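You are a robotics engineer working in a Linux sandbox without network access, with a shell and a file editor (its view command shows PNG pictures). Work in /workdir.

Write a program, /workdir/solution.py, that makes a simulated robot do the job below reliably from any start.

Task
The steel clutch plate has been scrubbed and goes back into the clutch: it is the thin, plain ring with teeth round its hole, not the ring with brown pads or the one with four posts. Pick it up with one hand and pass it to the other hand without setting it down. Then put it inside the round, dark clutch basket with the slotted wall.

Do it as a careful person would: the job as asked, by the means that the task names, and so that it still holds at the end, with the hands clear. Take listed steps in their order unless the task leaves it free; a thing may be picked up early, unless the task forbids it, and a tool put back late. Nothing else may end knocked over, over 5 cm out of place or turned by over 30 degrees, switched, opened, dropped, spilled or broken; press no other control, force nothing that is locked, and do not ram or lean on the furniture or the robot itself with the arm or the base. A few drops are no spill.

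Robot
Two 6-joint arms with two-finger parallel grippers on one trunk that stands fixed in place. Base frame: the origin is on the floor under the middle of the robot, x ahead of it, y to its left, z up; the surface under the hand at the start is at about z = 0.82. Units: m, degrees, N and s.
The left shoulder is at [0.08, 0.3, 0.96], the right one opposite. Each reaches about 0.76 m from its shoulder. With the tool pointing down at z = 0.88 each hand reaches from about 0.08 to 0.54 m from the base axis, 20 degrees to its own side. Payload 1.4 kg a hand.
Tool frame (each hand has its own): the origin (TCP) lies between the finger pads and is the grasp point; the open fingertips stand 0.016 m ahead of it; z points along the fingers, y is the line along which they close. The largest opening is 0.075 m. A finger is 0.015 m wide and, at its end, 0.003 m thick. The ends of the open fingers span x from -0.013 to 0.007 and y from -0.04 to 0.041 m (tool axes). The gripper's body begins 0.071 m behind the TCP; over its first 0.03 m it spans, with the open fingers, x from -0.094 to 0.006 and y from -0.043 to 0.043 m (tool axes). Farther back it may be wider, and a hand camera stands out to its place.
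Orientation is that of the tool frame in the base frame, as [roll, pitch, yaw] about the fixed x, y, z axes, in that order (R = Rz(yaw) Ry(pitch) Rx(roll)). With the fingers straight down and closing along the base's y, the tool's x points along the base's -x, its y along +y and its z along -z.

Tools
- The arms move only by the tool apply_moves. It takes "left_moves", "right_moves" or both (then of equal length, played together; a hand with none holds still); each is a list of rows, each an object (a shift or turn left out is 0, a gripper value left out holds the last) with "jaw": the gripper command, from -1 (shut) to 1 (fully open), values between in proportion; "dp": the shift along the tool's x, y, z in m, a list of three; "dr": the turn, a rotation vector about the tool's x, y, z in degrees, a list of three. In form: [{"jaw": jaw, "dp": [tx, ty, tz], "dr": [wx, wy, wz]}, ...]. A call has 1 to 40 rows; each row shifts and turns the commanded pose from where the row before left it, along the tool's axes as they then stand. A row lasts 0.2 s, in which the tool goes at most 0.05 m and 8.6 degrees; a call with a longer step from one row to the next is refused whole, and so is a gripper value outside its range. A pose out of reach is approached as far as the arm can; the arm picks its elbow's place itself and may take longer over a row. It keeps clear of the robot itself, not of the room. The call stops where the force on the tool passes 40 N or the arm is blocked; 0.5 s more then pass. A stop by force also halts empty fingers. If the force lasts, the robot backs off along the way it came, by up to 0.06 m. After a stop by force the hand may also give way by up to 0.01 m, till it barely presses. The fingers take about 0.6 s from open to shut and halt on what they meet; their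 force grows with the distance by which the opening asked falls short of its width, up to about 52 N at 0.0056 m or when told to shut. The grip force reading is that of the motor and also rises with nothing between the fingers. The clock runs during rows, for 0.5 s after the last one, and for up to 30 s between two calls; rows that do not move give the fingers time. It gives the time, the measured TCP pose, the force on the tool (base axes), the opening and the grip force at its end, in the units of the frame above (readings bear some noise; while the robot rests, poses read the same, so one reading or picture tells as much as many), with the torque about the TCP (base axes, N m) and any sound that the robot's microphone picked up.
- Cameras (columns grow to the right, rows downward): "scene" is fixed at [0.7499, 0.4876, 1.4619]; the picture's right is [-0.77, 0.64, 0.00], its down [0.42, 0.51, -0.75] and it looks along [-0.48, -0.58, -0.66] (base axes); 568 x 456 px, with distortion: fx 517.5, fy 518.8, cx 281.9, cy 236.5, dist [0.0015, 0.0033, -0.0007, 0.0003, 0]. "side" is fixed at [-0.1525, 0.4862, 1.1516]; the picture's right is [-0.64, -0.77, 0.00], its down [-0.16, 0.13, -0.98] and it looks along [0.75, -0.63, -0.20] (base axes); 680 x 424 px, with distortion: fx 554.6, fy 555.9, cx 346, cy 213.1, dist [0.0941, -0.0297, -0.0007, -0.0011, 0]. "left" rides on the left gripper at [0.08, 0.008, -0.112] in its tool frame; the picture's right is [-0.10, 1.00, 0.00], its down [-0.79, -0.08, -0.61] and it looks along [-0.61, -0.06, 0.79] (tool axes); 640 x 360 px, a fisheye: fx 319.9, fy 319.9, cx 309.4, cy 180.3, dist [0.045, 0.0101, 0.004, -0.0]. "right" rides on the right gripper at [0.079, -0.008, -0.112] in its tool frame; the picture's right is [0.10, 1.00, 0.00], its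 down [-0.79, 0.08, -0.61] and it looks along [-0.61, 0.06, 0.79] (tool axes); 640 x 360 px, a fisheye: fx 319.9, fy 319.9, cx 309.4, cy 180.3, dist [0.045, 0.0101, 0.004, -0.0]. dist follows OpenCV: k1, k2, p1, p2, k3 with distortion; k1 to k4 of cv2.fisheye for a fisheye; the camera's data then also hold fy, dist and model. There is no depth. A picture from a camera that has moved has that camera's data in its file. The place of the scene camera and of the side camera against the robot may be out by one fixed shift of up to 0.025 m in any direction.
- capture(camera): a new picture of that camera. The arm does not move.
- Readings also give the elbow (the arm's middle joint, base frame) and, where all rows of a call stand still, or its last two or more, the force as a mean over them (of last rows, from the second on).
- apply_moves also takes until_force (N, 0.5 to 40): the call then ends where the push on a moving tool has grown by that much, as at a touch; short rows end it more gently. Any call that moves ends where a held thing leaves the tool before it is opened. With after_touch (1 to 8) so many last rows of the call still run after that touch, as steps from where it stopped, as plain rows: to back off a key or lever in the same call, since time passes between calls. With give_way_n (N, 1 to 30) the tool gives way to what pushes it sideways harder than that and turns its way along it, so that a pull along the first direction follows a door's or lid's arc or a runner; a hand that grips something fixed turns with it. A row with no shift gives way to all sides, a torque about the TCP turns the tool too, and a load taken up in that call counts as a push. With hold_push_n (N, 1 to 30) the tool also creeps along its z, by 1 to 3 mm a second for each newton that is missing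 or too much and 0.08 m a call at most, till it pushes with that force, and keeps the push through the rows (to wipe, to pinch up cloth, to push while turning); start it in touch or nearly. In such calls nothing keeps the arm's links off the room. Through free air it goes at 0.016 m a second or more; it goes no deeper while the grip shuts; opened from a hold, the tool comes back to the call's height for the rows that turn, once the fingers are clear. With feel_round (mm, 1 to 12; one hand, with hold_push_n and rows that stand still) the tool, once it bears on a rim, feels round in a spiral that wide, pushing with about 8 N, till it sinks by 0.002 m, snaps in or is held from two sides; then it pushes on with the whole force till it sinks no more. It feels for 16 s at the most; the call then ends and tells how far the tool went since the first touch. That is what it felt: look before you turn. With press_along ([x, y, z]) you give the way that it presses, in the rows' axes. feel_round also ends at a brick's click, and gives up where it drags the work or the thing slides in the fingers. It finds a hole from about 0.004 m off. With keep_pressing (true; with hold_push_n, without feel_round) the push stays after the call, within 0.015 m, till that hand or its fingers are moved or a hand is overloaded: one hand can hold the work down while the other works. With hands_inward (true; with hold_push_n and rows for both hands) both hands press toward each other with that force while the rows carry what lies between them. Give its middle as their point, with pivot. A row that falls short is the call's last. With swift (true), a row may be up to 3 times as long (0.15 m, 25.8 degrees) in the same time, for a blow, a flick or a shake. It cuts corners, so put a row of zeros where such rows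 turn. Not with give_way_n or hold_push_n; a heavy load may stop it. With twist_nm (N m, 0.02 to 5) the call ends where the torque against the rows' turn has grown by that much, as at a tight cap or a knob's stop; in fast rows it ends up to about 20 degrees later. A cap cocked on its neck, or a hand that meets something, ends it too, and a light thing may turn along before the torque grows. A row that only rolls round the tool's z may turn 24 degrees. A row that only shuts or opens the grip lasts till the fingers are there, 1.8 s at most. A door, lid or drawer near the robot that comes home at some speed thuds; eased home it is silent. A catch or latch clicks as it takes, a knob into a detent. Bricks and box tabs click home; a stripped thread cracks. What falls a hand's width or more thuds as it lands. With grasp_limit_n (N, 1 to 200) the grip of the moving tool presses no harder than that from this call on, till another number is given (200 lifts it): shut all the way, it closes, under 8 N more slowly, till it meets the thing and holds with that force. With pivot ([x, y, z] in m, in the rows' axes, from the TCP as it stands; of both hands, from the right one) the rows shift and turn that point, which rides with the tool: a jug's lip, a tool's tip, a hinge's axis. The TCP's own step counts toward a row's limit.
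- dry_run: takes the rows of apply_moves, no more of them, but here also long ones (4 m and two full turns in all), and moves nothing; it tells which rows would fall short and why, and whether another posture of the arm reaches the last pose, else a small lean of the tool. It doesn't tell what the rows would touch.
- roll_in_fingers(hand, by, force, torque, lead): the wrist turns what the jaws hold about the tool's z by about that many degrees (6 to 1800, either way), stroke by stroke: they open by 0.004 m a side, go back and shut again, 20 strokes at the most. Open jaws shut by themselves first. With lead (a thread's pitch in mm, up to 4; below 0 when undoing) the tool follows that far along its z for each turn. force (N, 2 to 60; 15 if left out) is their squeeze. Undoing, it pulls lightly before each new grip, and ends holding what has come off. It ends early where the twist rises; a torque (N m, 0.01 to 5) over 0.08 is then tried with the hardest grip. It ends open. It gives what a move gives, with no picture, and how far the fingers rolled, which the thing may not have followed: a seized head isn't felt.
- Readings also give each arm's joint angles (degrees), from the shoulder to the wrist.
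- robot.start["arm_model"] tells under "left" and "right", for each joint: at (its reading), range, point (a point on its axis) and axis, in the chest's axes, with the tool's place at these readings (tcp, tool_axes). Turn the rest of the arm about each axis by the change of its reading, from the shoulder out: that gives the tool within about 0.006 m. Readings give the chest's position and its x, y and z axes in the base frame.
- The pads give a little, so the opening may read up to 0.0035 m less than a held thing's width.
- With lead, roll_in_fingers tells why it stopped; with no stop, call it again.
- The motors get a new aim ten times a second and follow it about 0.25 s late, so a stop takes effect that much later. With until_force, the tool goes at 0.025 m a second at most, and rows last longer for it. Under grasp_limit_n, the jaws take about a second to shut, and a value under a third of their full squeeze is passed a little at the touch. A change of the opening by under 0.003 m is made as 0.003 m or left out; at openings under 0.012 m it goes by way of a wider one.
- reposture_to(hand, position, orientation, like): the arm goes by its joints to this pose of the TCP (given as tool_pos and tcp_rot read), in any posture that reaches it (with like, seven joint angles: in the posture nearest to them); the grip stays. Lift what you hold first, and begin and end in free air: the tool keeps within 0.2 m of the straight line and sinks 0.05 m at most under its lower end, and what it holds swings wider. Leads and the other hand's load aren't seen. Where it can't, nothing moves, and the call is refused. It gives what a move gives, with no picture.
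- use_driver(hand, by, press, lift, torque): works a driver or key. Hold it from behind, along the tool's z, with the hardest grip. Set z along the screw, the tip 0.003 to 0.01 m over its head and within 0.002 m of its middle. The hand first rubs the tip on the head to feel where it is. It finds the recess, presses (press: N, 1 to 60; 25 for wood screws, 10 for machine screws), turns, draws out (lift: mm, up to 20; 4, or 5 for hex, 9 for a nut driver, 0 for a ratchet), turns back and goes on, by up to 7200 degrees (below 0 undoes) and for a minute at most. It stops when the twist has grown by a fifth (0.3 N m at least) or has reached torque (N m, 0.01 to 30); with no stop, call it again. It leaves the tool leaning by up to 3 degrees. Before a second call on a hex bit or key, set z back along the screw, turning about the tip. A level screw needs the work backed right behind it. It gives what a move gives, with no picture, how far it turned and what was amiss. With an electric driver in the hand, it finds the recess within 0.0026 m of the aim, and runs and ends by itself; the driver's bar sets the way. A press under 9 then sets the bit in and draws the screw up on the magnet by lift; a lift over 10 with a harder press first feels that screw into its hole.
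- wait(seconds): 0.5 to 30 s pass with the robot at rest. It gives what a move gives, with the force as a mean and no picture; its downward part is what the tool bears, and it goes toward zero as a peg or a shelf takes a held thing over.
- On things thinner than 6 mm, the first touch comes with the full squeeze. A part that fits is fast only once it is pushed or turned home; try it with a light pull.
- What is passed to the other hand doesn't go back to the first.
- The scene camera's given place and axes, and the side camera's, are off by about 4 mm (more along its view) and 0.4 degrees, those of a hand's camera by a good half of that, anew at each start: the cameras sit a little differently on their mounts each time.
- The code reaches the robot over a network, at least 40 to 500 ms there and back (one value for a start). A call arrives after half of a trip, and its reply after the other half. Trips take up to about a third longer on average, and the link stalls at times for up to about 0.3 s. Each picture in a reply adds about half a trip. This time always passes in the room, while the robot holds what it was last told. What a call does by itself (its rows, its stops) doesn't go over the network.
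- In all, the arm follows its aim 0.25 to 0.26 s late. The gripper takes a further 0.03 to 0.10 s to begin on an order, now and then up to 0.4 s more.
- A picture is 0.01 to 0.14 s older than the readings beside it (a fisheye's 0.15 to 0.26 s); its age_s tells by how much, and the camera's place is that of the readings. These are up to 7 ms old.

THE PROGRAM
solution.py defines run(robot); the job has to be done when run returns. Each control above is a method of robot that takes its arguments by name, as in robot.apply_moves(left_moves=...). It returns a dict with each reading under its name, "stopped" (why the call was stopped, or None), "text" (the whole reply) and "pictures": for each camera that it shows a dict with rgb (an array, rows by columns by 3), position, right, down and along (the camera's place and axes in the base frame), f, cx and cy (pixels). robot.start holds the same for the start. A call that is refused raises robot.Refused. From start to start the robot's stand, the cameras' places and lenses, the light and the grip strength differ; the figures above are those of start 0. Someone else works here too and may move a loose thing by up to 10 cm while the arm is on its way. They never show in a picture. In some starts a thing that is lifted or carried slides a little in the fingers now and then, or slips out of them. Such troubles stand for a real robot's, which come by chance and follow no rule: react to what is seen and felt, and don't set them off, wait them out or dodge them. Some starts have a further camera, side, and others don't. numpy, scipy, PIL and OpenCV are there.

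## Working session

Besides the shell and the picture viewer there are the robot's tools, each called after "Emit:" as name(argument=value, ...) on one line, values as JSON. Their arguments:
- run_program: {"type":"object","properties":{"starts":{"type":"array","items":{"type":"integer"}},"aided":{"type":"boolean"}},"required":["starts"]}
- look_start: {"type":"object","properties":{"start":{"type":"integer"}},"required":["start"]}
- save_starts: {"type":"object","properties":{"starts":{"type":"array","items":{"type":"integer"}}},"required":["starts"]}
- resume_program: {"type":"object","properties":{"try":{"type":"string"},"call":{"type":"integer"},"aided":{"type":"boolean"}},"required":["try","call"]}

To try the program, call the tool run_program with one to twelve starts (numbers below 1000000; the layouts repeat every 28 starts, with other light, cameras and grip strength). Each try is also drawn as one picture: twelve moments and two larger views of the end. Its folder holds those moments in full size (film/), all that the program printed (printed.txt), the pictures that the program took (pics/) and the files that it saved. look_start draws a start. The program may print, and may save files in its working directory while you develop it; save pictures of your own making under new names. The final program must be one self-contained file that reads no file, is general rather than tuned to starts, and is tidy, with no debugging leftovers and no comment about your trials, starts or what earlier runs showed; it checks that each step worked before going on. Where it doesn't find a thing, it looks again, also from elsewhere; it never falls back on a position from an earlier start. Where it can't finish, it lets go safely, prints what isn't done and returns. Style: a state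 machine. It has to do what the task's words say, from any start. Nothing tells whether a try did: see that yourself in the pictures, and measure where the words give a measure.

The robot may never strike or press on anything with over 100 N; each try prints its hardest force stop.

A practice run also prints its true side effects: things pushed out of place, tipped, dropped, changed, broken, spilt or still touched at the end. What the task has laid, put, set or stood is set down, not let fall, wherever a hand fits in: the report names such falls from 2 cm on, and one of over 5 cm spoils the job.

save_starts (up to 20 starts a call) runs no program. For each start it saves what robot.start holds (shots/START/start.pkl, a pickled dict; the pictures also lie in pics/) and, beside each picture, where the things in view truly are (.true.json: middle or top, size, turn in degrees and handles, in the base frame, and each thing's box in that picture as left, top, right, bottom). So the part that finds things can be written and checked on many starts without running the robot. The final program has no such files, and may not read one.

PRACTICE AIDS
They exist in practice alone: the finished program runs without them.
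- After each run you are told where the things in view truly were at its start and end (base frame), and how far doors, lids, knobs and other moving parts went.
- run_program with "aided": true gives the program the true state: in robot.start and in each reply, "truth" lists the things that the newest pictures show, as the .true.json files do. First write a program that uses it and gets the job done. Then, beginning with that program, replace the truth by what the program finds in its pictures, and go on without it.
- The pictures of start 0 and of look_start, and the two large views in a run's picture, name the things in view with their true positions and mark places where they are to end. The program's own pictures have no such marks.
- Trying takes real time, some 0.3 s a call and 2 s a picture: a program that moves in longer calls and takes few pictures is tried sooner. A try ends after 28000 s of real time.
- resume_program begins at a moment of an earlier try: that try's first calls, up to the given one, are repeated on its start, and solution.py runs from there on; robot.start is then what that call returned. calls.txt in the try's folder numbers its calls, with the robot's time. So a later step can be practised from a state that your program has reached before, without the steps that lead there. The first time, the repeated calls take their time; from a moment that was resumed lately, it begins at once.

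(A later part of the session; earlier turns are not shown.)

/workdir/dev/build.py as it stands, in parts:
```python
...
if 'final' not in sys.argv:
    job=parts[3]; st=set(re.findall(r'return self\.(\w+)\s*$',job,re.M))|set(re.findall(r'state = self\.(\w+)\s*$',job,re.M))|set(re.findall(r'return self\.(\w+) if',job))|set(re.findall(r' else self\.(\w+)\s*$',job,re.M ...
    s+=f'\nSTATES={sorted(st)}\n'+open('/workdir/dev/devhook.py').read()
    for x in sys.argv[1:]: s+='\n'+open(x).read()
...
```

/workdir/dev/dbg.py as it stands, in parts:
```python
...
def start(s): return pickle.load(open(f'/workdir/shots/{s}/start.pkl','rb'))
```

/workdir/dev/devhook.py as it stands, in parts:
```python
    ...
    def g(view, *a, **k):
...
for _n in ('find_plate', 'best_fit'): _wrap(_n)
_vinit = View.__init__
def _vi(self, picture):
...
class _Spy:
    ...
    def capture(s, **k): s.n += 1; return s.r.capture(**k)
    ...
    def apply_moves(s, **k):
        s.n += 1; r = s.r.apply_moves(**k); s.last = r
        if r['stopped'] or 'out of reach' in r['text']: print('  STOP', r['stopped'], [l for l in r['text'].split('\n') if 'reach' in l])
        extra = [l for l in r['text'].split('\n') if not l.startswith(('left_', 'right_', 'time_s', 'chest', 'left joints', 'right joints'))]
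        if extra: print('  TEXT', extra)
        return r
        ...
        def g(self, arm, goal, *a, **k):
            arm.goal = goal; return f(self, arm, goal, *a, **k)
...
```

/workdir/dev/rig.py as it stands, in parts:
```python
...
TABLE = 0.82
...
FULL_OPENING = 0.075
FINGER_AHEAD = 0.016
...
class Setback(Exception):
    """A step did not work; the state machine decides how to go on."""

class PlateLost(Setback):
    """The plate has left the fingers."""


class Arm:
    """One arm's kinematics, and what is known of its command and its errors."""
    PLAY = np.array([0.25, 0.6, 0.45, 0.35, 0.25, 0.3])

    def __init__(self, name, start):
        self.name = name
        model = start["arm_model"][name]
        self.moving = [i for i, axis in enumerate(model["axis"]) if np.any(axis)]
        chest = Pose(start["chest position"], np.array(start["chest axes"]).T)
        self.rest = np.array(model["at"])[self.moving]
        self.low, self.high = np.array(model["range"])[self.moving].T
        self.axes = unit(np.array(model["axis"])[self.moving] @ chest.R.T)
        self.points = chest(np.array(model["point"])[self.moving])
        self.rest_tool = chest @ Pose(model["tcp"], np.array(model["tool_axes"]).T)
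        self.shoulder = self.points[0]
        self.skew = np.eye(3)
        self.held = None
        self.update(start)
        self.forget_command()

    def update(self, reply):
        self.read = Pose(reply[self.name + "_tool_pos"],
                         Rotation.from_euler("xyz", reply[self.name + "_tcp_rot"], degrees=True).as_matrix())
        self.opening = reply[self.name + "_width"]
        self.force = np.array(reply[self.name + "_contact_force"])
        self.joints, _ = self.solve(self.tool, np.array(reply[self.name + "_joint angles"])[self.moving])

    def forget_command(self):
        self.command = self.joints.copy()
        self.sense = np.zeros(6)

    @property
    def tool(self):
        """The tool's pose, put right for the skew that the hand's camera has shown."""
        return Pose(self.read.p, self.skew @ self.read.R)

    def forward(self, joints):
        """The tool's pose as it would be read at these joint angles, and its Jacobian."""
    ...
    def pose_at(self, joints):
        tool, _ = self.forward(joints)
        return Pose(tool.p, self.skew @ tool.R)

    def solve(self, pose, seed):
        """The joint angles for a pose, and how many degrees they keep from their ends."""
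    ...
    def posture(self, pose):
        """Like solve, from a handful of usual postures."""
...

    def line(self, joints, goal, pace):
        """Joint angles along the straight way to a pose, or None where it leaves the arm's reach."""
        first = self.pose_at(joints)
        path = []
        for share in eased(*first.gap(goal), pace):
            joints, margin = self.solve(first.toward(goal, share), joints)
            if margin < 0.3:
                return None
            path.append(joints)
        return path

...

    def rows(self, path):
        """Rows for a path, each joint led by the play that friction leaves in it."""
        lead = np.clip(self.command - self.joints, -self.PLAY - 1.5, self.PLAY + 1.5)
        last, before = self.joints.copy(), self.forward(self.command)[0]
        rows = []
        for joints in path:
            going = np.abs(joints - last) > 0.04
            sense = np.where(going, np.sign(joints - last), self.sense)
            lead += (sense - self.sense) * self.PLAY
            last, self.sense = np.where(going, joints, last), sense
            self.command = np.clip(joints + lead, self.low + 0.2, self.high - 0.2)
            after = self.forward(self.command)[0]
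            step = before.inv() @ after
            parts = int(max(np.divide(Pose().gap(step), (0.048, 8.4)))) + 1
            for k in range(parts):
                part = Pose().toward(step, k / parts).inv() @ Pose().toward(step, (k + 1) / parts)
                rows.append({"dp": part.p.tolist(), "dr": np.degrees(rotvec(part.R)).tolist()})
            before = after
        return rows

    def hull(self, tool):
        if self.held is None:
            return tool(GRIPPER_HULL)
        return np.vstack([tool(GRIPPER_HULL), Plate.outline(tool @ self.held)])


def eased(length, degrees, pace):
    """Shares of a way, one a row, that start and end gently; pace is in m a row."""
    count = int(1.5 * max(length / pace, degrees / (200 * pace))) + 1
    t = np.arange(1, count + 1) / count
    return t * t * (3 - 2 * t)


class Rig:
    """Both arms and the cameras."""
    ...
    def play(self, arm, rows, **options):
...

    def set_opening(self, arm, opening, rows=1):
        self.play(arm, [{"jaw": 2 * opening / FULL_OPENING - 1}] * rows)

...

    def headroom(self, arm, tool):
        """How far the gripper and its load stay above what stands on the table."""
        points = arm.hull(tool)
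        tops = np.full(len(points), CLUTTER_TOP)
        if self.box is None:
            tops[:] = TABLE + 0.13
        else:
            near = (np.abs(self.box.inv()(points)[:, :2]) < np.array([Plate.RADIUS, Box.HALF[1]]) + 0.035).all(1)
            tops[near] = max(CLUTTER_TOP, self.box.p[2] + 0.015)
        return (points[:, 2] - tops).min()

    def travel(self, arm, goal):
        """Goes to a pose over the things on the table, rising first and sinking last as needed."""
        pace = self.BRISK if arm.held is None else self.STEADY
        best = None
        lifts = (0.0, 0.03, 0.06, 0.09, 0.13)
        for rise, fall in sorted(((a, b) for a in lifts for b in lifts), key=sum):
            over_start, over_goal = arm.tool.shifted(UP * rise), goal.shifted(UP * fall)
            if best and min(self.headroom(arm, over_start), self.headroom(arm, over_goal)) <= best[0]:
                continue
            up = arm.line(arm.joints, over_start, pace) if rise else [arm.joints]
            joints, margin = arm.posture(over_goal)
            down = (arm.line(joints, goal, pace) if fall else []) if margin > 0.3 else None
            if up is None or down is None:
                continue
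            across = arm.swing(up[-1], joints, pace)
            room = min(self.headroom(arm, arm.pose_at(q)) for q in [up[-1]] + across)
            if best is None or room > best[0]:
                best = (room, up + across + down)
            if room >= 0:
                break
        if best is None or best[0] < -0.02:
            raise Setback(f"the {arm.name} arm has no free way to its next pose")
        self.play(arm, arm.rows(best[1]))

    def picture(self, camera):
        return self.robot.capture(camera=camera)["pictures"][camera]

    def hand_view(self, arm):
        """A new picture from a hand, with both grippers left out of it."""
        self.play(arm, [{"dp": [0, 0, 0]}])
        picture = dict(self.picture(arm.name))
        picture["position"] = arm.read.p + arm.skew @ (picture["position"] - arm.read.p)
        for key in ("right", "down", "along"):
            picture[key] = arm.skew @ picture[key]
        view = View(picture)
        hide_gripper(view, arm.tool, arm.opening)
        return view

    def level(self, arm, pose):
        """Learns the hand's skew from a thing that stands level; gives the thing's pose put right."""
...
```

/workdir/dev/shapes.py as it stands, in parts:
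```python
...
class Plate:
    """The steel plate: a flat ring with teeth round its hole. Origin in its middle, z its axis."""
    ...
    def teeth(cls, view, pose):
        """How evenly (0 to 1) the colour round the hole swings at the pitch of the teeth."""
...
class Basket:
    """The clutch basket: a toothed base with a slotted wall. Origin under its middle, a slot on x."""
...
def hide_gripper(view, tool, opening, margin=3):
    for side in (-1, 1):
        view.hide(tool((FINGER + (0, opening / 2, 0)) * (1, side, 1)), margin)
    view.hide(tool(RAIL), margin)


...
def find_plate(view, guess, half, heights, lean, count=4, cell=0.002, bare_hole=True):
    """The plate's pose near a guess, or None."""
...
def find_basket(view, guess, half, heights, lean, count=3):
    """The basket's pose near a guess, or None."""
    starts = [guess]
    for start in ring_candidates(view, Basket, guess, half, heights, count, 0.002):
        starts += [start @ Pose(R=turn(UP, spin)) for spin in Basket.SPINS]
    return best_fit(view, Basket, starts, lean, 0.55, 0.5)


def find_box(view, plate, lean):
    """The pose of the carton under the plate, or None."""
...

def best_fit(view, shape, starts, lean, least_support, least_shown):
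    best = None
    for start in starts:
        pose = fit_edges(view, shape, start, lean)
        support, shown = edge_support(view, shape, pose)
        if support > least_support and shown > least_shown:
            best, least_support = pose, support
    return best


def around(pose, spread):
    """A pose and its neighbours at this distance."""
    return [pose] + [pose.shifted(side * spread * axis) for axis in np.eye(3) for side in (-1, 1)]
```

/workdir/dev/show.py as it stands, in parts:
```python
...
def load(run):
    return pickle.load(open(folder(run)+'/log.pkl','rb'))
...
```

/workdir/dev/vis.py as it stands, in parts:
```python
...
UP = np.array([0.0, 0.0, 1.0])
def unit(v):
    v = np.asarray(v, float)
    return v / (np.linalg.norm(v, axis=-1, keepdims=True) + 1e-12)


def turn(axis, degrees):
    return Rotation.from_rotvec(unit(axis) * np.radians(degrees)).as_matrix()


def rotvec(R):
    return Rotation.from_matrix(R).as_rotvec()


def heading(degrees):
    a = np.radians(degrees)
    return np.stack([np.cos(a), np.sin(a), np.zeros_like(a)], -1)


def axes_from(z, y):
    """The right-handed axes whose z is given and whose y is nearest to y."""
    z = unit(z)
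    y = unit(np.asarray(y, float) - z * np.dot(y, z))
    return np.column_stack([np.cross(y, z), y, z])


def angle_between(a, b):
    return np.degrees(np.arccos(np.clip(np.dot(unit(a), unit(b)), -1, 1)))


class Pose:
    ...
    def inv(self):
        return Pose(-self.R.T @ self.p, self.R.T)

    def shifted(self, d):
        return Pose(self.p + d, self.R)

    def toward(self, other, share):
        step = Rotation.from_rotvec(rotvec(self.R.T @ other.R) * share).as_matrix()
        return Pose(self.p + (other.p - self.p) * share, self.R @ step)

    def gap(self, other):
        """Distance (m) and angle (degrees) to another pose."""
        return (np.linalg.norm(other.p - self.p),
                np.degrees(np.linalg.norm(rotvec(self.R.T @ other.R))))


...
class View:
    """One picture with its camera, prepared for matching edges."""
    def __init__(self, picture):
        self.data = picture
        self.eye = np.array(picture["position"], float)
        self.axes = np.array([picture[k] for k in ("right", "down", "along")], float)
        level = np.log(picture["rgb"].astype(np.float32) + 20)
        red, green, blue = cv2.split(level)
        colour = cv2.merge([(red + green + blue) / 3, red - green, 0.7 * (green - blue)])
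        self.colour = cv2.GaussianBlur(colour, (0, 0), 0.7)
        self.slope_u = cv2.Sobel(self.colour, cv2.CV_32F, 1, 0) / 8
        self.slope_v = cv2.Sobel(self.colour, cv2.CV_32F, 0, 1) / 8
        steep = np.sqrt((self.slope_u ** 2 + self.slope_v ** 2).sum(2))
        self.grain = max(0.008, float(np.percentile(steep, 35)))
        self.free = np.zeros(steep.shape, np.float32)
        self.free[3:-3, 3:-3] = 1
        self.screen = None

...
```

View /tmp/a.png

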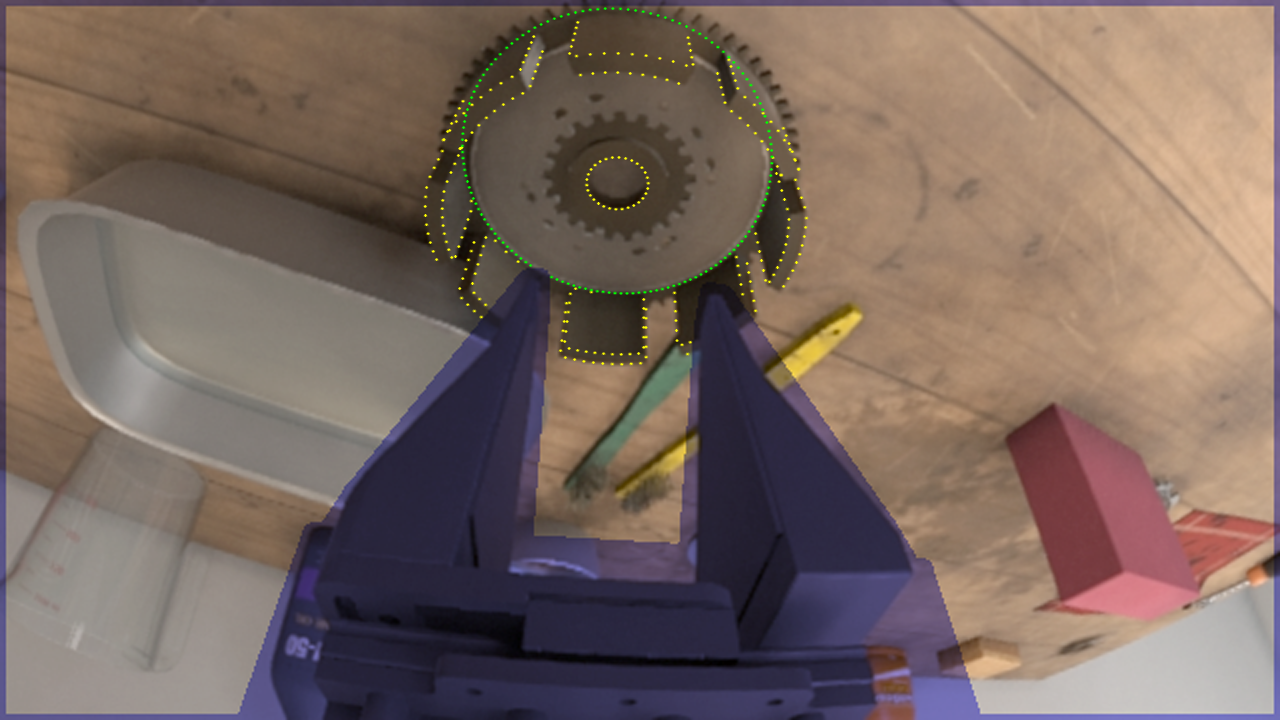

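```bash
cd /workdir/dev; cp rig.py rig_v1.py; cp job.py job_v1.py; python3 - <<'E'
s=open('rig.py').read()
s=s.replace('''class PlateLost(Setback):
    """The plate has left the fingers."""


''','')
s=s.replace("PLAY = np.array([0.25, 0.6, 0.45, 0.35, 0.25, 0.3])","PLAY = np.array([0.2, 0.5, 0.2, 0.2, 0.28, 0.22])")
s=s.replace('''        self.held = None
        self.update(start)''','''        self.shut = False
        self.held = None
        self.update(start)''')
s=s.replace('''        self.command = self.joints.copy()
        self.sense = np.zeros(6)
''','''        self.command = self.aim = self.joints
        self.sense = np.zeros(6)

    @property
    def holds(self):
        return self.shut and self.opening > 0.0006
''')
old=s[s.index("    def rows(self, path):"):s.index("    def hull(self, tool):")]
new='''    def rows(self, first, path):
        """Rows for a path from these joint angles, each joint led by the play that friction leaves in it."""
        lead = self.command - first
        self.aim, before = first, self.forward(self.command)[0]
        rows = []
        for joints in path:
            sense = np.clip(self.sense + (joints - self.aim) / 0.12, -1, 1)
            lead = lead + (sense - self.sense) * self.PLAY
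            self.aim, self.sense = joints, sense
            self.command = np.clip(joints + lead, self.low + 0.2, self.high - 0.2)
            after = self.forward(self.command)[0]
            step = before.inv() @ after
            parts = int(max(np.divide(Pose().gap(step), (0.048, 8.4)))) + 1
            for k in range(parts):
                part = Pose().toward(step, k / parts).inv() @ Pose().toward(step, (k + 1) / parts)
                rows.append({"dp": part.p.tolist(), "dr": np.degrees(rotvec(part.R)).tolist()})
            before = after
        return rows

'''
s=s.replace(old,new)
s=s.replace('''    def line(self, joints, goal, pace):''','''    def margin(self, poses):
        """The least margin of the joints over a run of poses."""
        joints, least = self.posture(poses[0])
        for pose in poses[1:]:
            if least > 0:
                joints, margin = self.solve(pose, joints)
                least = min(least, margin)
        return least

    def line(self, joints, goal, pace):''')
s=s.replace("count = int(1.5 * max(length / pace, degrees / (200 * pace))) + 1","count = int(1.5 * max(length / pace, degrees / (200 * pace))) + 2")
old=s[s.index("    def set_opening("):s.index("    def headroom(")]
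new='''    def set_opening(self, arm, opening, rows=2):
        arm.shut = opening == 0
        arm.held = None
        self.play(arm, [{"jaw": 2 * opening / FULL_OPENING - 1}] * rows)

    def go_straight(self, arm, goal, pace=STEADY, touching=False, **options):
        """Goes along a line. In touch with something it goes on from its last aim, so no push builds up."""
        first = arm.aim if touching else arm.joints
        path = arm.line(first, goal, pace)
        if path is None:
            raise Setback(f"the {arm.name} arm cannot reach its next pose")
        self.play(arm, arm.rows(first, path), **options)

    def go_exactly(self, arm, goal, pace=GENTLE, within=0.0018):
        for _ in range(3):
            self.go_straight(arm, goal, pace)
            distance, degrees = arm.tool.gap(goal)
            if distance < within and degrees < 1.2:
                break

    def back_off(self, arm, way, pace=STEADY):
        """Goes this way, or as much of it as the arm reaches."""
        for share in (1.0, 0.8, 0.6, 0.4):
            goal = arm.pose_at(arm.aim).shifted(way * share)
            if arm.line(arm.aim, goal, pace) is not None:
                self.go_straight(arm, goal, pace, touching=True)
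                break

'''
s=s.replace(old,new)
s=s.replace("self.play(arm, arm.rows(best[1]))","self.play(arm, arm.rows(arm.joints, best[1]))")
s=s.replace('''    def picture(self, camera):
        return self.robot.capture(camera=camera)["pictures"][camera]
''','''    def picture(self, camera):
        return self.robot.capture(camera=camera)["pictures"][camera]

    def scene_view(self):
        return View(self.picture("scene"))
''')
s=s.replace('''        """A new picture from a hand, with both grippers left out of it."""''','''        """A new picture from a hand at rest, with its gripper and its load left out."""''')
s=s.replace('''        hide_gripper(view, arm.tool, arm.opening)
''','''        hide_gripper(view, arm.tool, arm.opening)
        if arm.held is not None:
            view.screen = arm.tool @ arm.held
''')
open('rig.py','w').write(s)

s=open('shapes.py').read()
s=s.replace('''def best_fit(''','''def plate_lies_in(view, basket):
    """Whether the plate's teeth show on the basket's floor."""
    steps = np.arange(-0.004, 0.0041, 0.001)
    level = Basket.FLOOR + Plate.THICKNESS
    return max(Plate.teeth(view, basket @ Pose((x, y, level))) for x in steps for y in steps) > 0.35


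def best_fit(''')
open('shapes.py','w').write(s)
E
cat > job.py <<'E'
from rig import *


# ---------------------------------------------------------------- poses of the job

GRIP_DEPTH = 0.009
LOOKOUTS = ((0.42, -12), (0.38, -45), (0.32, 20), (0.54, -30), (0.24, -25))
DESCENT = ((28, 0.048), (28, 0.020), (27, 0.004), (22, 0.001), (17, -0.002))


def tipped(bearing, degrees):
    """Straight up, tipped toward a bearing."""
    return UP * np.cos(np.radians(degrees)) + heading(bearing) * np.sin(np.radians(degrees))


def bearing_of(v):
    return np.degrees(np.arctan2(v[1], v[0]))


def viewpoint(arm, point, distance=0.13):
    """A tool pose from which the hand's camera sees a point clear of the fingers and their load."""
    bearing = bearing_of(point - arm.shoulder)
    aside = 0.0 if arm.held is None else -0.09 * np.sign(arm.held.p[1])
    for pitch in (10, 18, 26, 34, 42, 50):
        R = axes_from(-tipped(bearing + 180, pitch), heading(bearing + 90))
        pose = Pose(point - R @ (0.07 - 0.37 * (distance + 0.112), aside, distance), R)
        if arm.posture(pose)[1] > 5:
            return pose
    raise Setback(f"the {arm.name} hand cannot look at {np.round(point, 2)}")


def lookout(arm, reach, bearing):
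    """A point of the table by its reach and its bearing outward from the arm's shoulder."""
    point = arm.shoulder + reach * heading(bearing * np.sign(arm.shoulder[1]))
    return Pose((point[0], point[1], TABLE))


def pinch_grips(plate, box):
    """Tool poses that take the plate's overhang by its faces, the most level first."""
    for pitch in (0, 2, 4, 6, 8, 11):
        for skew in (0, -15, 15, -30, 30, -40, 40, -46, 50, -51):
            for side in (box.x, -box.x):
                R = axes_from(tipped(bearing_of(-side) + skew, 90 + pitch), -UP)
                beyond = max(0.0, np.dot(box.p - plate.p, side))
                tip = plate.p + side * (0.037 + beyond) + UP * 0.04 * np.sin(np.radians(pitch))
                yield Pose(tip - R[:, 2] * FINGER_AHEAD, R)


def wall_grip(plate, outward, depth, side=1):
    """The tool pose with one finger in the hole and one outside, the tips this far through;
    the plate's middle lies on this side of the tool's y."""
    R = axes_from(-plate.z, -side * outward)
    finger_middle = 0.001 - 0.46 * depth
    return Pose(plate.p - R @ (finger_middle, side * Plate.WALL_MIDDLE, FINGER_AHEAD - depth), R)


def held_by_wall(arm, plate):
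    """The plate's pose in the tool's frame: z toward the hand, y away from the fingers."""
    local = arm.tool.inv() @ plate
    return Pose(local.p, axes_from(-local.z * np.sign(local.z[2]), (0, local.p[1], 0)))


def meetings(pinched):
    """Ways to pass the plate: its pose for the giver, its pose for the taker and the taker's side of it."""
    if pinched:
        for middle in ((0.42, 0.02, 0.97), (0.44, 0.02, 0.97), (0.42, -0.01, 0.97)):
            plate = Pose(middle, axes_from(tipped(-135, 30), heading(-60)))
            yield plate, plate, heading(-70)
    else:
        for middle in ((0.42, 0.04, 0.99), (0.42, 0.0, 0.99), (0.45, 0.02, 0.99)):
            for spin in range(0, 360, 30):
                plate = Pose(middle, axes_from(heading(90), turn(heading(90), spin) @ UP))
                yield plate, Pose(middle, axes_from(-plate.z, plate.y)), plate.y


def in_basket(basket, bearing, tilt, height):
    """The plate tilted in the basket, which leaves room for a finger at its high side: that side
    at a bearing, its low edge over the floor by height."""
    R = axes_from(tipped(bearing + 180, tilt), -heading(bearing))
    rise = Basket.FLOOR + height + Plate.THICKNESS / 2 + Plate.RADIUS * np.sin(np.radians(tilt))
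    return Pose(basket.p - heading(bearing) * 0.004 + UP * rise, R)


# ---------------------------------------------------------------- the job

class Job:
    """The state machine: each state is a method that returns the next one, or None at the end."""
    MOST_SETBACKS = 12

    def __init__(self, robot):
        self.rig = Rig(robot)
        self.giver, self.taker = self.rig.left, self.rig.right
        self.plate = self.basket = self.outward = self.side = None
        self.passed = False

    def run(self):
        state, setbacks = self.survey, 0
        while state:
            try:
                state = state()
            except Setback as setback:
                print(f"Setback: {setback}.")
                setbacks += 1
                state = self.regroup if setbacks < self.MOST_SETBACKS else self.give_up

    # ---- states

    def survey(self):
        """Finds the basket before the plate is touched."""
        view = self.rig.scene_view()
        self.plate = self.spot_plate(view)
        self.basket = self.spot_basket(view)
        self.seek_basket()
        return self.locate_plate

    def locate_plate(self):
        rig, arm = self.rig, self.fetcher
        rig.set_opening(arm, FULL_OPENING)
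        self.plate = self.seek(arm, self.plate, self.spot_plate, self.inspect_plate, "plate")
        on_box = rig.box is not None and np.linalg.norm(self.plate.p - rig.box.p) < 0.03
        return self.pinch if on_box and not self.passed and self.plan_pinch() else self.pick_by_wall

    def pinch(self):
        """Takes the plate by its faces where it overhangs the carton."""
        rig, arm = self.rig, self.giver
        rig.travel(arm, self.approach(0.085, 0.05))
        self.follow_box()
        rig.go_straight(arm, self.approach(0.03, 0.05))
        self.follow_box()
        rig.go_straight(arm, self.approach(0.012, 0.035), rig.GENTLE)
        rig.go_exactly(arm, self.approach(0.0, 0.0), within=0.0025)
        rig.set_opening(arm, 0.0, 4)
        if not arm.holds or arm.opening > 0.005:
            rig.set_opening(arm, FULL_OPENING)
            raise Setback("the fingers did not close on the plate")
        arm.held = Pose(arm.tool.inv()(self.plate.p) * (1, 0, 1), axes_from((0, -1, 0), (0, 0, 1)))
        rig.go_straight(arm, arm.tool.shifted(UP * 0.04), rig.GENTLE)
        self.require_hold(arm)
        return self.offer

    def pick_by_wall(self):
        """Takes a lying plate from above, one fingertip in its hole and one outside."""
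        raise Setback("not yet")

    def offer(self):
        """Holds the plate out where both hands reach it."""
        giver, taker = self.giver, self.taker
        best = None
        for given, taken, outward in meetings(giver.opening < 0.01):
            hold = given @ giver.held.inv()
            for side in (1, -1):
                grip = wall_grip(taken, outward, GRIP_DEPTH, side)
                margin = min(giver.margin([hold, hold.shifted(-hold.z * 0.05)]),
                             taker.margin([grip, grip.shifted(-grip.z * 0.085)]), 8)
                if best is None or margin > best[0]:
                    best = (margin, hold, taken, outward, side)
        _, hold, self.plate, self.outward, self.side = best
        self.rig.travel(giver, hold)
        self.require_hold(giver)
        return self.take

    def take(self):
        """The other hand grips the held plate by its wall."""
        rig, arm = self.rig, self.taker

        def grip(standoff):
            return wall_grip(self.plate, self.outward, GRIP_DEPTH, self.side).shifted(self.plate.z * standoff)

        rig.set_opening(arm, 0.054)
        rig.travel(arm, grip(0.085) @ Pose((0.015, 0, 0)))
        self.follow_plate(arm, 0.045, 10)
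        self.require_hold(self.giver)
        rig.go_straight(arm, grip(0.028))
        self.follow_plate(arm, 0.015, 5)
        for _ in range(4):
            rig.go_straight(arm, grip(0.0), rig.GENTLE)
            self.follow_plate(arm, 0.01, 4)
            if (np.abs(arm.tool.inv()(grip(0.0).p)) < (0.003, 0.004, 0.002)).all():
                break
        self.require_hold(self.giver)
        rig.set_opening(arm, 0.0, 4)
        if not 0.026 < arm.opening < 0.042:
            rig.set_opening(arm, 0.054)
            raise Setback("the second hand did not close on the plate's wall")
        arm.held = held_by_wall(arm, self.plate)
        return self.hand_over

    def hand_over(self):
        """The first hand lets go and leaves."""
        rig, giver = self.rig, self.giver
        rig.set_opening(giver, 0.03 if giver.opening < 0.01 else 0.05, 3)
        self.require_hold(self.taker)
        self.passed = True
        rig.back_off(giver, -giver.tool.z * 0.055)
        self.park(giver)
        self.require_hold(self.taker)
        return self.locate_basket

    def locate_basket(self):
        self.seek_basket()
        self.require_hold(self.taker)
        return self.lower

    def lower(self):
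        """Brings the tilted plate's low edge down to the basket's floor and lowers its high side."""
        rig, arm = self.rig, self.taker
        ahead = bearing_of(self.basket.p - arm.shoulder)

        def step(bearing, tilt, height):
            return in_basket(self.basket, bearing, tilt, height) @ arm.held.inv()

        bearing = max((ahead + swing for swing in (-15, -30, 0, 15, -45, 30, -60, 45, -75, 60)),
                      key=lambda bearing: min(8, arm.margin([step(bearing, *stage) for stage in DESCENT])))
        rig.travel(arm, step(bearing, DESCENT[0][0], 0.062))
        self.follow_basket(0.008)
        for tilt, height in DESCENT:
            if height > 0.002:
                rig.go_exactly(arm, step(bearing, tilt, height))
            else:
                rig.go_straight(arm, step(bearing, tilt, height), rig.GENTLE, touching=True)
            self.follow_basket(0.004)
        offset = (arm.tool @ arm.held).p - self.basket.p
        if np.hypot(*offset[:2]) > 0.009 or offset[2] > Basket.FLOOR + 0.023:
            raise Setback("the plate did not go down to the basket's floor")
        return self.release

    def release(self):
        rig, arm = self.rig, self.taker
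        rig.set_opening(arm, arm.opening + 0.006, 4)
        rig.back_off(arm, unit(UP - arm.tool.z) * 0.06, rig.GENTLE)
        return self.verify

    def verify(self):
        rig, arm = self.rig, self.taker
        rig.set_opening(arm, FULL_OPENING)
        self.plate = self.basket
        for _ in range(2):
            view = self.seek_basket()
            if plate_lies_in(view, self.basket):
                print("Done: the plate was passed from hand to hand and lies flat in the basket.")
                return None
        raise Setback("the plate does not lie on the basket's floor")

    def regroup(self):
        """Backs the hands out of their work and goes on from what they hold."""
        rig = self.rig
        if self.giver.holds and self.taker.holds:
            return self.hand_over
        for arm in (self.taker, self.giver):
            if arm.holds:
                rig.back_off(arm, UP * np.clip(-rig.headroom(arm, arm.tool), 0.0, 0.08), rig.GENTLE)
            else:
                arm.held = None
                rig.back_off(arm, -arm.tool.z * 0.06)
        if self.taker.holds:
            self.passed = True
            self.park(self.giver)
            return self.locate_basket
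        if self.giver.holds:
            return self.offer
        self.park(self.giver if self.passed else self.taker)
        return self.locate_plate if self.basket else self.survey

    def give_up(self):
        print("Not done")
        return None

    # ---- finding things

    @property
    def fetcher(self):
        """The hand that may pick the plate up: once passed, it does not go back."""
        return self.taker if self.passed else self.giver

    def seek(self, arm, hint, spot, inspect, name):
        """Looks closely at each likely place till inspect finds the thing there."""
        for guess in self.leads(arm, hint, spot):
            try:
                pose = viewpoint(arm, guess.p + UP * 0.01)
            except Setback:
                continue
            self.rig.travel(arm, pose)
            found = inspect(arm, self.rig.hand_view(arm), guess)
            if found is not None:
                return found
        raise Setback(f"the {name} is nowhere to be seen")

    def leads(self, arm, hint, spot):
        """Likely places: the last known one, then what wide views from more and more places suggest."""
        rig = self.rig
        if hint is not None:
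            yield hint
            yield from filter(None, [spot(rig.scene_view())])
        for reach, bearing in LOOKOUTS:
            rig.travel(arm, viewpoint(arm, lookout(arm, reach, bearing).p, 0.22))
            yield from filter(None, [spot(rig.hand_view(arm))])
            yield from filter(None, [spot(rig.scene_view())])

    @staticmethod
    def spot_plate(view):
        lean = 0.4 if view.fixed else 6
        return find_plate(view, Pose((0.5, 0.05, TABLE)), (0.3, 0.5), np.arange(-0.02, 0.16, 0.025), lean, 8)

    @staticmethod
    def spot_basket(view):
        lean = 0.4 if view.fixed else 5
        return find_basket(view, Pose((0.5, 0.0, TABLE)), (0.25, 0.45), (-0.02, 0, 0.02), lean, 4)

    def inspect_plate(self, arm, view, guess):
        rig = self.rig
        plate = find_plate(view, Pose(guess.p), (0.13, 0.13), (-0.04, -0.02, 0, 0.02, 0.04), 6)
        if plate is None or plate.p[2] < TABLE + 0.07:
            return plate
        box = find_box(view, plate, 2)
        if box is None:
            return plate
        rig.box = rig.level(arm, box)
        return rig.box @ box.inv() @ plate

    def inspect_basket(self, arm, view, guess):
        basket = find_basket(view, Pose(guess.p, axes_from(UP, guess.y)), (0.13, 0.13), (-0.02, 0, 0.02), 5, 5)
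        self.basket_view = view
        return basket and self.rig.level(arm, basket)

    def seek_basket(self):
        self.basket = self.seek(self.taker, self.basket, self.spot_basket, self.inspect_basket, "basket")
        return self.basket_view

    # ---- keeping track at close range

    def plan_pinch(self):
        for grip in pinch_grips(self.plate, self.rig.box):
            joints, margin = self.giver.solve(grip, (-10, 35, 135, -75, 40, 90))
            if margin > 2 and self.giver.solve(grip.shifted(UP * 0.012 - grip.z * 0.035), joints)[1] > 2:
                return grip
        return None

    def approach(self, above, behind):
        grip = self.plan_pinch()
        if grip is None:
            raise Setback("the plate's overhang is out of reach")
        return grip.shifted(UP * above - grip.z * behind)

    def follow_box(self):
        rig, arm = self.rig, self.giver
        view = rig.hand_view(arm)
        view.screen = self.plate
        box = best_fit(view, Box, around(rig.box, 0.008), 5, 0.5, 0.25)
        if box is None:
            raise Setback("the carton is not where it was")
        plate = best_fit(view, Plate, [box @ rig.box.inv() @ self.plate], 0.3, 0.4, 0.3)
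        if plate is None:
            raise Setback("the plate is not where it was")
        rig.box = rig.level(arm, box)
        self.plate = rig.box @ box.inv() @ plate

    def follow_plate(self, arm, spread, lean):
        view = self.rig.hand_view(arm)
        plate = find_plate(view, self.plate, (spread, spread), np.linspace(-0.7, 0.7, 5) * spread, lean, bare_hole=False)
        if plate is None:
            raise Setback("the plate is not where it should be")
        self.plate = plate
        return view

    def follow_basket(self, spread):
        rig, arm = self.rig, self.taker
        self.require_hold(arm)
        self.plate = arm.tool @ arm.held
        view = self.follow_plate(arm, 0.015, 8)
        view.screen, arm.held = self.plate, held_by_wall(arm, self.plate)
        basket = best_fit(view, Basket, around(self.basket, spread), 2, 0.52, 0.15)
        if basket is None:
            raise Setback("the basket is not where it was")
        self.basket = rig.level(arm, basket)

    def require_hold(self, arm):
        if not arm.holds:
            raise Setback(f"the plate has left the {arm.name} hand")

    def park(self, arm):
        self.rig.travel(arm, viewpoint(arm, lookout(arm, 0.36, 0).p, 0.2))


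def run(robot):
    Job(robot).run()
E
python3 - <<'E'
s=open('/workdir/dev/vis.py').read()
s=s.replace('''        self.data = picture
''','''        self.data = picture
        self.fixed = picture.get("model") != "fisheye"
''')
open('/workdir/dev/vis.py','w').write(s)
E
```

```text
(no output)
```

```bash
cd /workdir; cat > /tmp/t.py <<'E'
import sys; sys.path.insert(0,'/workdir/dev')
from show import *
class R: start=start(0)
j=Job(R);L,Rr=j.giver,j.taker
t=time.time()
for arm in (L,Rr):
    for r,b in LOOKOUTS+((0.36,0),):
        p=lookout(arm,r,b).p;v=viewpoint(arm,p,.22 if b else .2);print(arm.name,p,v.p,round(angle_between(v.z,-UP)),arm.posture(v)[1].round())
print('pinch')
for y in np.arange(.36,.09,-.05):
    row=''
    for x in np.arange(.42,.68,.05):
        j.plate=Pose((x,y,.931));j.rig.box=Pose((x,y,.93));g=j.plan_pinch()
        row+='      --    ' if g is None else f'  p{angle_between(g.z,UP)-90:3.0f} s{bearing_of(g.z):4.0f}'
    print(f'{y:.2f}',row)
print(time.time()-t)
def plan(pinched,held):
    best=None
    for given, taken, outward in meetings(pinched):
        hold = given @ held.inv()
        for side in (1, -1):
            grip = wall_grip(taken, outward, GRIP_DEPTH, side)
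            a,b=L.margin([hold, hold.shifted(-hold.z * 0.05)]),Rr.margin([grip, grip.shifted(-grip.z * 0.085)])
            margin=min(a,b,8)
            if best is None or margin > best[0]: best = (margin,round(a),round(b), given.p, given.y, side,L.posture(hold)[0].round(),Rr.posture(grip)[0].round())
    return best
for loc in ((-.027,0,.042),(0,0,.053),(.027,0,.042)):
    print(plan(True,Pose(loc,axes_from((0,-1,0),(0,0,1)))))
for s in (1,-1):
    t=time.time();print(plan(False,Pose((0,s*.039,.015),axes_from((0,0,-1),(0,s,0)))),time.time()-t)
for s in (1,-1):
  held=Pose((-.003,s*.039,.007),axes_from((0,0,-1),(0,s,0)))
  for y in np.arange(0,-.26,-.05):
    row=''
    for x in np.arange(.38,.64,.05):
        B=Pose((x,y,.815));ahead=bearing_of(B.p-Rr.shoulder)
        f=lambda b:min(8,Rr.margin([in_basket(B,b,*st)@held.inv() for st in DESCENT]))
        b=max((ahead + swing for swing in (-15, -30, 0, 15, -45, 30, -60, 45, -75, 60)),key=f)
        row+=f'  {b:4.0f}:{f(b):3.0f}'
    print(f'{y:.2f}',row)
E
python3 /tmp/t.py
```

```text
left [0.4708 0.2128 0.82  ] [0.3826 0.2315 1.0275] 10 9.0
left [0.3287 0.0314 0.82  ] [0.2649 0.0952 1.0275] 10 11.0
left [0.3607 0.4095 0.82  ] [0.2759 0.3787 1.0275] 10 10.0
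left [0.5277 0.0301 0.82  ] [0.4253 0.0892 1.0129] 18 15.0
left [0.2775 0.1987 0.82  ] [0.1957 0.2368 1.0275] 10 5.0
left [0.42   0.3001 0.82  ] [0.3405 0.3001 1.0091] 10 15.0
right [ 0.4708 -0.2126  0.82  ] [ 0.3826 -0.2313  1.0275] 10 9.0
right [ 0.3287 -0.0312  0.82  ] [ 0.2649 -0.095   1.0275] 10 11.0
right [ 0.3607 -0.4093  0.82  ] [ 0.2759 -0.3785  1.0275] 10 10.0
right [ 0.5277 -0.0299  0.82  ] [ 0.4253 -0.089   1.0129] 18 15.0
right [ 0.2775 -0.1985  0.82  ] [ 0.1957 -0.2366  1.0275] 10 5.0
right [ 0.42   -0.2999  0.82  ] [ 0.3405 -0.2999  1.0091] 10 15.0
pinch
0.36   p  2 s -30  p  0 s -40  p  0 s -30  p  0 s -15  p  0 s   0  p  0 s   0
0.31   p  2 s -40  p  2 s -40  p  0 s -40  p  0 s -30  p  0 s -15  p  0 s   0
0.26   p  2 s -46  p  2 s -40  p  0 s -40  p  0 s -30  p  0 s -15  p  0 s   0
0.21   p  4 s -46  p  2 s -46  p  0 s -46  p  0 s -30  p  0 s -15  p  0 s   0
0.16   p  4 s -51  p  2 s  30  p  0 s -51  p  0 s  30  p  0 s   0  p  0 s   0
0.11   p  4 s  15  p  4 s  15  p  0 s  30  p  0 s  15  p  0 s   0  p  0 s   0
1.6556086540222168
(8, 16, 28, array([0.42, 0.02, 0.97]), array([ 0.5504, -0.8272, -0.113 ]), 1, array([ 21.,   9., 150., -62.,  55.,  56.]), array([34., 25., 79., 46., 85., 13.]))
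(8, 20, 28, array([0.42, 0.02, 0.97]), array([ 0.5504, -0.8272, -0.113 ]), 1, array([ 16.,   7., 148., -56.,  50.,  55.]), array([34., 25., 79., 46., 85., 13.]))
(8, 27, 28, array([0.42, 0.02, 0.97]), array([ 0.5504, -0.8272, -0.113 ]), 1, array([ 14.,   9., 141., -51.,  48.,  55.]), array([34., 25., 79., 46., 85., 13.]))
(np.float64(6.355317111746404), 6, 7, array([0.45, 0.02, 0.99]), array([ 0.5  , -0.   ,  0.866]), 1, array([ 17.,  28., 135., -73.,  17., -60.]), array([ 21.,  25., 117., -52.,  21., -60.])) 0.9847207069396973
(np.float64(6.032859539499709), 6, 6, array([0.45, 0.02, 0.99]), array([ 0., -0., -1.]), 1, array([ 16.,  20., 130., -59.,  16., -90.]), array([ 19.,  47., 105., -62.,  19.,  90.])) 1.0011100769042969
0.00     28:  8    24:  8    21:  8    48:  8    15:-90    13:-90
-0.05     23:  8    19:  8    16:  8    13:  8    71:-14     9:-90
-0.10     17:  8    13:  8    10:  8     8:  8    36:  8     4:-90
-0.15     10:  8     7:  8     5:  8     3:  8    16:  8    60:-14
-0.20      2:  8     0:  8    -2:  8    -3:  8    -4:  8    10: -2
-0.25     -6:  8    -7:  8    -8:  8    -9:  8   -10:  8    35:  2
0.00     28:  8    24:  8    21:  8    18:  8    15:-90    13:-90
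-0.05     23:  8    19:  8    16:  8    13:  8   -19:-14     9:-90
-0.10     17:  8    13:  8    10:  8     8:  8     6:  8     4:-90
-0.15     10:  8     7:  8     5:  8     3:  8     1:  8   -30:-14
-0.20      2:  8     0:  8    -2:  8    -3:  8    -4:  8    10: -3
-0.25     -6:  8    -7:  8    -8:  8    -9:  8   -10:  8   -25:  2
```

```bash
cd /workdir/dev; python3 - <<'E'
s=open('build.py').read()
import re
s=s.replace("job=parts[3]; st=set(","job=parts[3]; st=set(re.findall(r'    def (\\w+)\\(self\\)',job[job.index('# ---- states'):job.index('# ---- finding')])) or set(")
s=re.sub(r" or set\(re.*\n","\n",s)
open('build.py','w').write(s)
s=open('devhook.py').read()
s=s.replace("        if extra: print('  TEXT', extra)","        if extra: print('  TEXT', [e[:160] for e in extra])")
s=s.replace("_vinit = View.__init__","""_pli = plate_lies_in
def plate_lies_in(view, basket):
    st = np.arange(-0.004, 0.0041, 0.001)
    print(f'  v{view.idx} teeth-in-basket', max((round(Plate.teeth(view, basket @ Pose((x, y, 0.0075))), 2), round(x * 1000), round(y * 1000)) for x in st for y in st))
    return _pli(view, basket)
_vinit = View.__init__""")
open('devhook.py','w').write(s)
E
cat build.py; python3 build.py; grep -n "^STATES" ../solution.py; python3 -m pyflakes ../solution.py 2>&1 | head
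```

```text
import sys,re
parts=[open(f'/workdir/dev/{n}.py').read() for n in ('vis','shapes','rig','job')]
s=parts[0].rstrip()+'\n'
for p in parts[1:]: s+='\n\n'+re.sub(r'^from \w+ import \*\n+','',p).rstrip()+'\n'
if 'final' not in sys.argv:
    job=parts[3]; st=set(re.findall(r'    def (\w+)\(self\)',job[job.index('# ---- states'):job.index('# ---- finding')]))
    s+=f'\nSTATES={sorted(st)}\n'+open('/workdir/dev/devhook.py').read()
    for x in sys.argv[1:]: s+='\n'+open(x).read()
open('/workdir/solution.py','w').write(s)
1072:STATES=['give_up', 'hand_over', 'locate_basket', 'locate_plate', 'lower', 'offer', 'pick_by_wall', 'pinch', 'regroup', 'release', 'survey', 'take', 'verify']
python3.13: No module named pyflakes
```

Emit:
run_program(starts=[0,1,2,3])

```text
start 0: the program ran to its end; ended at 101 s after 63 calls; force stops 0; side effects: none; picture: runs/008_start0/film.png
truly, at the start (base frame, m): steel clutch plate middle [0.52, 0.2, 0.931], turned 0.0 degrees; clutch basket top [0.48, -0.15, 0.825], turned 0.0 degrees; brake cable box middle [0.52, 0.2, 0.875], turned 90.0 degrees; clutch basket middle [0.48, -0.15, 0.84], turned 0.0 degrees; friction disc middle [0.578, 0.341, 0.828], turned 26.0 degrees; friction disc middle [0.578, 0.343, 0.825], turned 13.0 degrees; friction disc middle [0.578, 0.345, 0.822], turned 0.0 degrees; wash tray middle [0.618, -0.255, 0.847], turned 90.0 degrees; green nylon brush middle [0.598, -0.082, 0.83], turned 0.0 degrees; sprocket cover middle [0.611, -0.543, 0.834], turned 88.0 degrees; yellow wire brush middle [0.593, -0.039, 0.83], turned -8.0 degrees; red rag middle [0.628, 0.57, 0.823], its own corners [[0.532, 0.436, 0.821], [0.75, 0.47, 0.821], [0.721, 0.704, 0.821], [0.498, 0.673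, 0.821]], 99% lying open; clutch hub middle [0.718, 0.07, 0.837], turned 0.0 degrees
truly, at the end (base frame, m): steel clutch plate middle [0.482, -0.151, 0.826], turned 57.0 degrees; clutch basket top [0.483, -0.15, 0.825], turned 0.0 degrees; clutch basket middle [0.483, -0.15, 0.84], turned 0.0 degrees; green nylon brush middle [0.598, -0.082, 0.83], turned 0.0 degrees; wash tray middle [0.618, -0.255, 0.847], turned 90.0 degrees; yellow wire brush middle [0.593, -0.039, 0.83], turned -8.0 degrees; brake cable box middle [0.52, 0.2, 0.875], turned 90.0 degrees; friction disc middle [0.578, 0.341, 0.828], turned 26.0 degrees; friction disc middle [0.578, 0.343, 0.825], turned 13.0 degrees; friction disc middle [0.578, 0.345, 0.822], turned 0.0 degrees; oil dish middle [0.778, -0.07, 0.838], turned 0.0 degrees; clutch hub middle [0.718, 0.07, 0.837], turned 0.0 degrees; sprocket cover middle [0.611, -0.543, 0.834], turned 88.0 degrees; red rag middle [0.628, 0.57, 0.823], its own corners [[0.532, 0.436, 0.821], [0.75, 0.47, 0.821], [0.721, 0.704, 0.821], [0.498, 0.673, 0.821]], 99% lying open; purple-label oil bottle middle [0.878, -0.19, 0.919], turned -90.0 degrees; red cap middle [0.878, -0.19, 1.01], turned -90.0 degrees
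survey locate_plate pinch offer take hand_over locate_basket lower release verify [Done: the plate was passed from hand to hand and lies flat in the basket.]

start 1: the program ran to its end; ended at 130 s after 67 calls; force stops 0; side effects: none; picture: runs/008_start1/film.png
truly, at the start (base frame, m): steel clutch plate middle [0.57, 0.2, 0.931], turned 0.0 degrees; clutch basket top [0.53, -0.15, 0.825], turned 0.0 degrees; brake cable box middle [0.57, 0.2, 0.875], turned 90.0 degrees; clutch basket middle [0.53, -0.15, 0.84], turned 0.0 degrees; friction disc middle [0.628, 0.341, 0.828], turned 26.0 degrees; friction disc middle [0.628, 0.343, 0.825], turned 13.0 degrees; friction disc middle [0.628, 0.345, 0.822], turned 0.0 degrees; wash tray middle [0.668, -0.255, 0.847], turned 90.0 degrees; green nylon brush middle [0.648, -0.082, 0.83], turned 0.0 degrees; sprocket cover middle [0.661, -0.543, 0.834], turned 88.0 degrees; yellow wire brush middle [0.643, -0.039, 0.83], turned -8.0 degrees; red rag middle [0.678, 0.57, 0.823], its own corners [[0.582, 0.436, 0.821], [0.8, 0.47, 0.821], [0.771, 0.704, 0.821], [0.548, 0.673, 0.821]], 99% lying open; clutch hub middle [0.768, 0.07, 0.837], turned 0.0 degrees
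truly, at the end (base frame, m): steel clutch plate middle [0.533, -0.149, 0.826], turned -28.0 degrees; clutch basket top [0.534, -0.148, 0.825], turned -1.0 degrees; clutch basket middle [0.534, -0.148, 0.84], turned -1.0 degrees; wash tray middle [0.668, -0.255, 0.847], turned 90.0 degrees; green nylon brush middle [0.652, -0.082, 0.83], turned 0.0 degrees; yellow wire brush middle [0.643, -0.039, 0.83], turned -8.0 degrees; brake cable box middle [0.57, 0.2, 0.875], turned 90.0 degrees; friction disc middle [0.628, 0.341, 0.828], turned 26.0 degrees; friction disc middle [0.628, 0.343, 0.825], turned 13.0 degrees; friction disc middle [0.628, 0.345, 0.822], turned 0.0 degrees; oil dish middle [0.828, -0.07, 0.838], turned 0.0 degrees; clutch hub middle [0.768, 0.07, 0.837], turned 0.0 degrees; sprocket cover middle [0.661, -0.543, 0.834], turned 88.0 degrees
survey locate_plate pinch offer take hand_over locate_basket lower release verify [Done: the plate was passed from hand to hand and lies flat in the basket.]

start 2: the program ran to its end; ended at 127 s after 70 calls; force stops 0; side effects: none; picture: runs/008_start2/film.png
truly, at the start (base frame, m): steel clutch plate middle [0.52, 0.25, 0.931], turned 0.0 degrees; clutch basket top [0.48, -0.1, 0.825], turned 0.0 degrees; brake cable box middle [0.52, 0.25, 0.875], turned 90.0 degrees; friction disc middle [0.578, 0.391, 0.828], turned 26.0 degrees; friction disc middle [0.578, 0.393, 0.825], turned 13.0 degrees; friction disc middle [0.578, 0.395, 0.822], turned 0.0 degrees; clutch basket middle [0.48, -0.1, 0.84], turned 0.0 degrees; wash tray middle [0.618, -0.205, 0.847], turned 90.0 degrees; sprocket cover middle [0.611, -0.493, 0.834], turned 88.0 degrees; green nylon brush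 middle [0.598, -0.032, 0.83], turned 0.0 degrees; yellow wire brush middle [0.593, 0.011, 0.83], turned -8.0 degrees; clutch hub middle [0.718, 0.12, 0.837], turned 0.0 degrees; red rag middle [0.628, 0.62, 0.823], its own corners [[0.532, 0.486, 0.821], [0.75, 0.52, 0.821], [0.721, 0.754, 0.821], [0.498, 0.723, 0.821]], 99% lying open; clutch bolt middle [0.839, 0.275, 0.828], turned -12.0 degrees; clutch bolt middle [0.839, 0.245, 0.828], turned 8.0 degrees
truly, at the end (base frame, m): steel clutch plate middle [0.482, -0.101, 0.826], turned 61.0 degrees; clutch basket top [0.482, -0.099, 0.825], turned 0.0 degrees; clutch basket middle [0.482, -0.099, 0.84], turned 0.0 degrees; wash tray middle [0.618, -0.205, 0.847], turned 90.0 degrees; green nylon brush middle [0.599, -0.032, 0.83], turned 0.0 degrees; brake cable box middle [0.52, 0.25, 0.875], turned 90.0 degrees; yellow wire brush middle [0.593, 0.011, 0.83], turned -8.0 degrees; friction disc middle [0.578, 0.391, 0.828], turned 26.0 degrees; friction disc middle [0.578, 0.393, 0.825], turned 13.0 degrees; friction disc middle [0.578, 0.395, 0.822], turned 0.0 degrees; oil dish middle [0.778, -0.02, 0.838], turned 0.0 degrees; clutch hub middle [0.718, 0.12, 0.837], turned 0.0 degrees; sprocket cover middle [0.611, -0.493, 0.834], turned 88.0 degrees; purple-label oil bottle middle [0.878, -0.14, 0.919], turned -90.0 degrees; red cap middle [0.878, -0.14, 1.01], turned -90.0 degrees
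survey locate_plate pinch offer take hand_over locate_basket lower release verify [Done: the plate was passed from hand to hand and lies flat in the basket.]

start 3: the program ran to its end; ended at 201 s after 108 calls; force stops 0; side effects: none; picture: runs/008_start3/film.png
truly, at the start (base frame, m): steel clutch plate middle [0.52, 0.2, 0.931], turned 0.0 degrees; clutch basket top [0.48, -0.15, 0.825], turned 0.0 degrees; brake cable box middle [0.52, 0.2, 0.875], turned 90.0 degrees; clutch basket middle [0.48, -0.15, 0.84], turned 0.0 degrees; friction disc middle [0.578, 0.341, 0.828], turned 26.0 degrees; friction disc middle [0.578, 0.343, 0.825], turned 13.0 degrees; friction disc middle [0.578, 0.345, 0.822], turned 0.0 degrees; wash tray middle [0.618, -0.255, 0.847], turned 90.0 degrees; right workbench drawer middle [0.521, -0.277, 0.678], slid to 0.0 (shut 0.0, open 0.545); left workbench drawer middle [0.521, 0.418, 0.678], slid to 0.0 (shut 0.0, open 0.545); green nylon brush middle [0.598, -0.082, 0.83], turned 0.0 degrees; sprocket cover middle [0.611, -0.543, 0.834], turned 88.0 degrees; yellow wire brush middle [0.593, -0.039, 0.83], turned -8.0 degrees; red rag middle [0.628, 0.57, 0.823], its own corners [[0.532, 0.436, 0.821], [0.75, 0.47, 0.821], [0.721, 0.704, 0.821], [0.498, 0.673, 0.821]], 99% lying open; clutch hub middle [0.718, 0.07, 0.837], turned 0.0 degrees; oil dish middle [0.778, -0.07, 0.838], turned 0.0 degrees
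truly, at the end (base frame, m): steel clutch plate middle [0.479, -0.15, 0.826], turned 68.0 degrees; clutch basket top [0.48, -0.15, 0.825], turned 0.0 degrees; clutch basket middle [0.48, -0.15, 0.84], turned 0.0 degrees; green nylon brush middle [0.598, -0.082, 0.83], turned 0.0 degrees; wash tray middle [0.618, -0.255, 0.847], turned 90.0 degrees; yellow wire brush middle [0.593, -0.039, 0.83], turned -8.0 degrees; brake cable box middle [0.52, 0.2, 0.875], turned 90.0 degrees; friction disc middle [0.578, 0.341, 0.828], turned 26.0 degrees; friction disc middle [0.578, 0.343, 0.825], turned 13.0 degrees; friction disc middle [0.578, 0.345, 0.822], turned 0.0 degrees; right workbench drawer middle [0.521, -0.277, 0.678], slid to 0.0 (shut 0.0, open 0.545); oil dish middle [0.778, -0.07, 0.838], turned 0.0 degrees; clutch hub middle [0.718, 0.07, 0.837], turned 0.0 degrees; left workbench drawer middle [0.521, 0.418, 0.678], slid to 0.0 (shut 0.0, open 0.545); sprocket cover middle [0.611, -0.543, 0.834], turned 88.0 degrees; red rag middle [0.628, 0.57, 0.823], its own corners [[0.532, 0.436, 0.821], [0.75, 0.47, 0.821], [0.721, 0.704, 0.821], [0.498, 0.673, 0.821]], 99% lying open
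truly, parts that move: right workbench drawer slides from 0 (shut) to 545 (open) mm: 0 at the start, 0 to 0 on the way, 0 at the end; left workbench drawer slides from 0 (shut) to 545 (open) mm: 0 at the start, 0 to 0 on the way, 0 at the end
survey locate_plate pinch [Setback: the left arm cannot reach its next pose.] regroup locate_plate pinch [Setback: the left arm cannot reach its next pose.] regroup locate_plate pinch [Setback: the fingers did not close on the plate.] regroup locate_plate pinch offer take hand_over locate_basket lower release verify [Done: the plate was passed from hand to hand and lies flat in the basket.]
```

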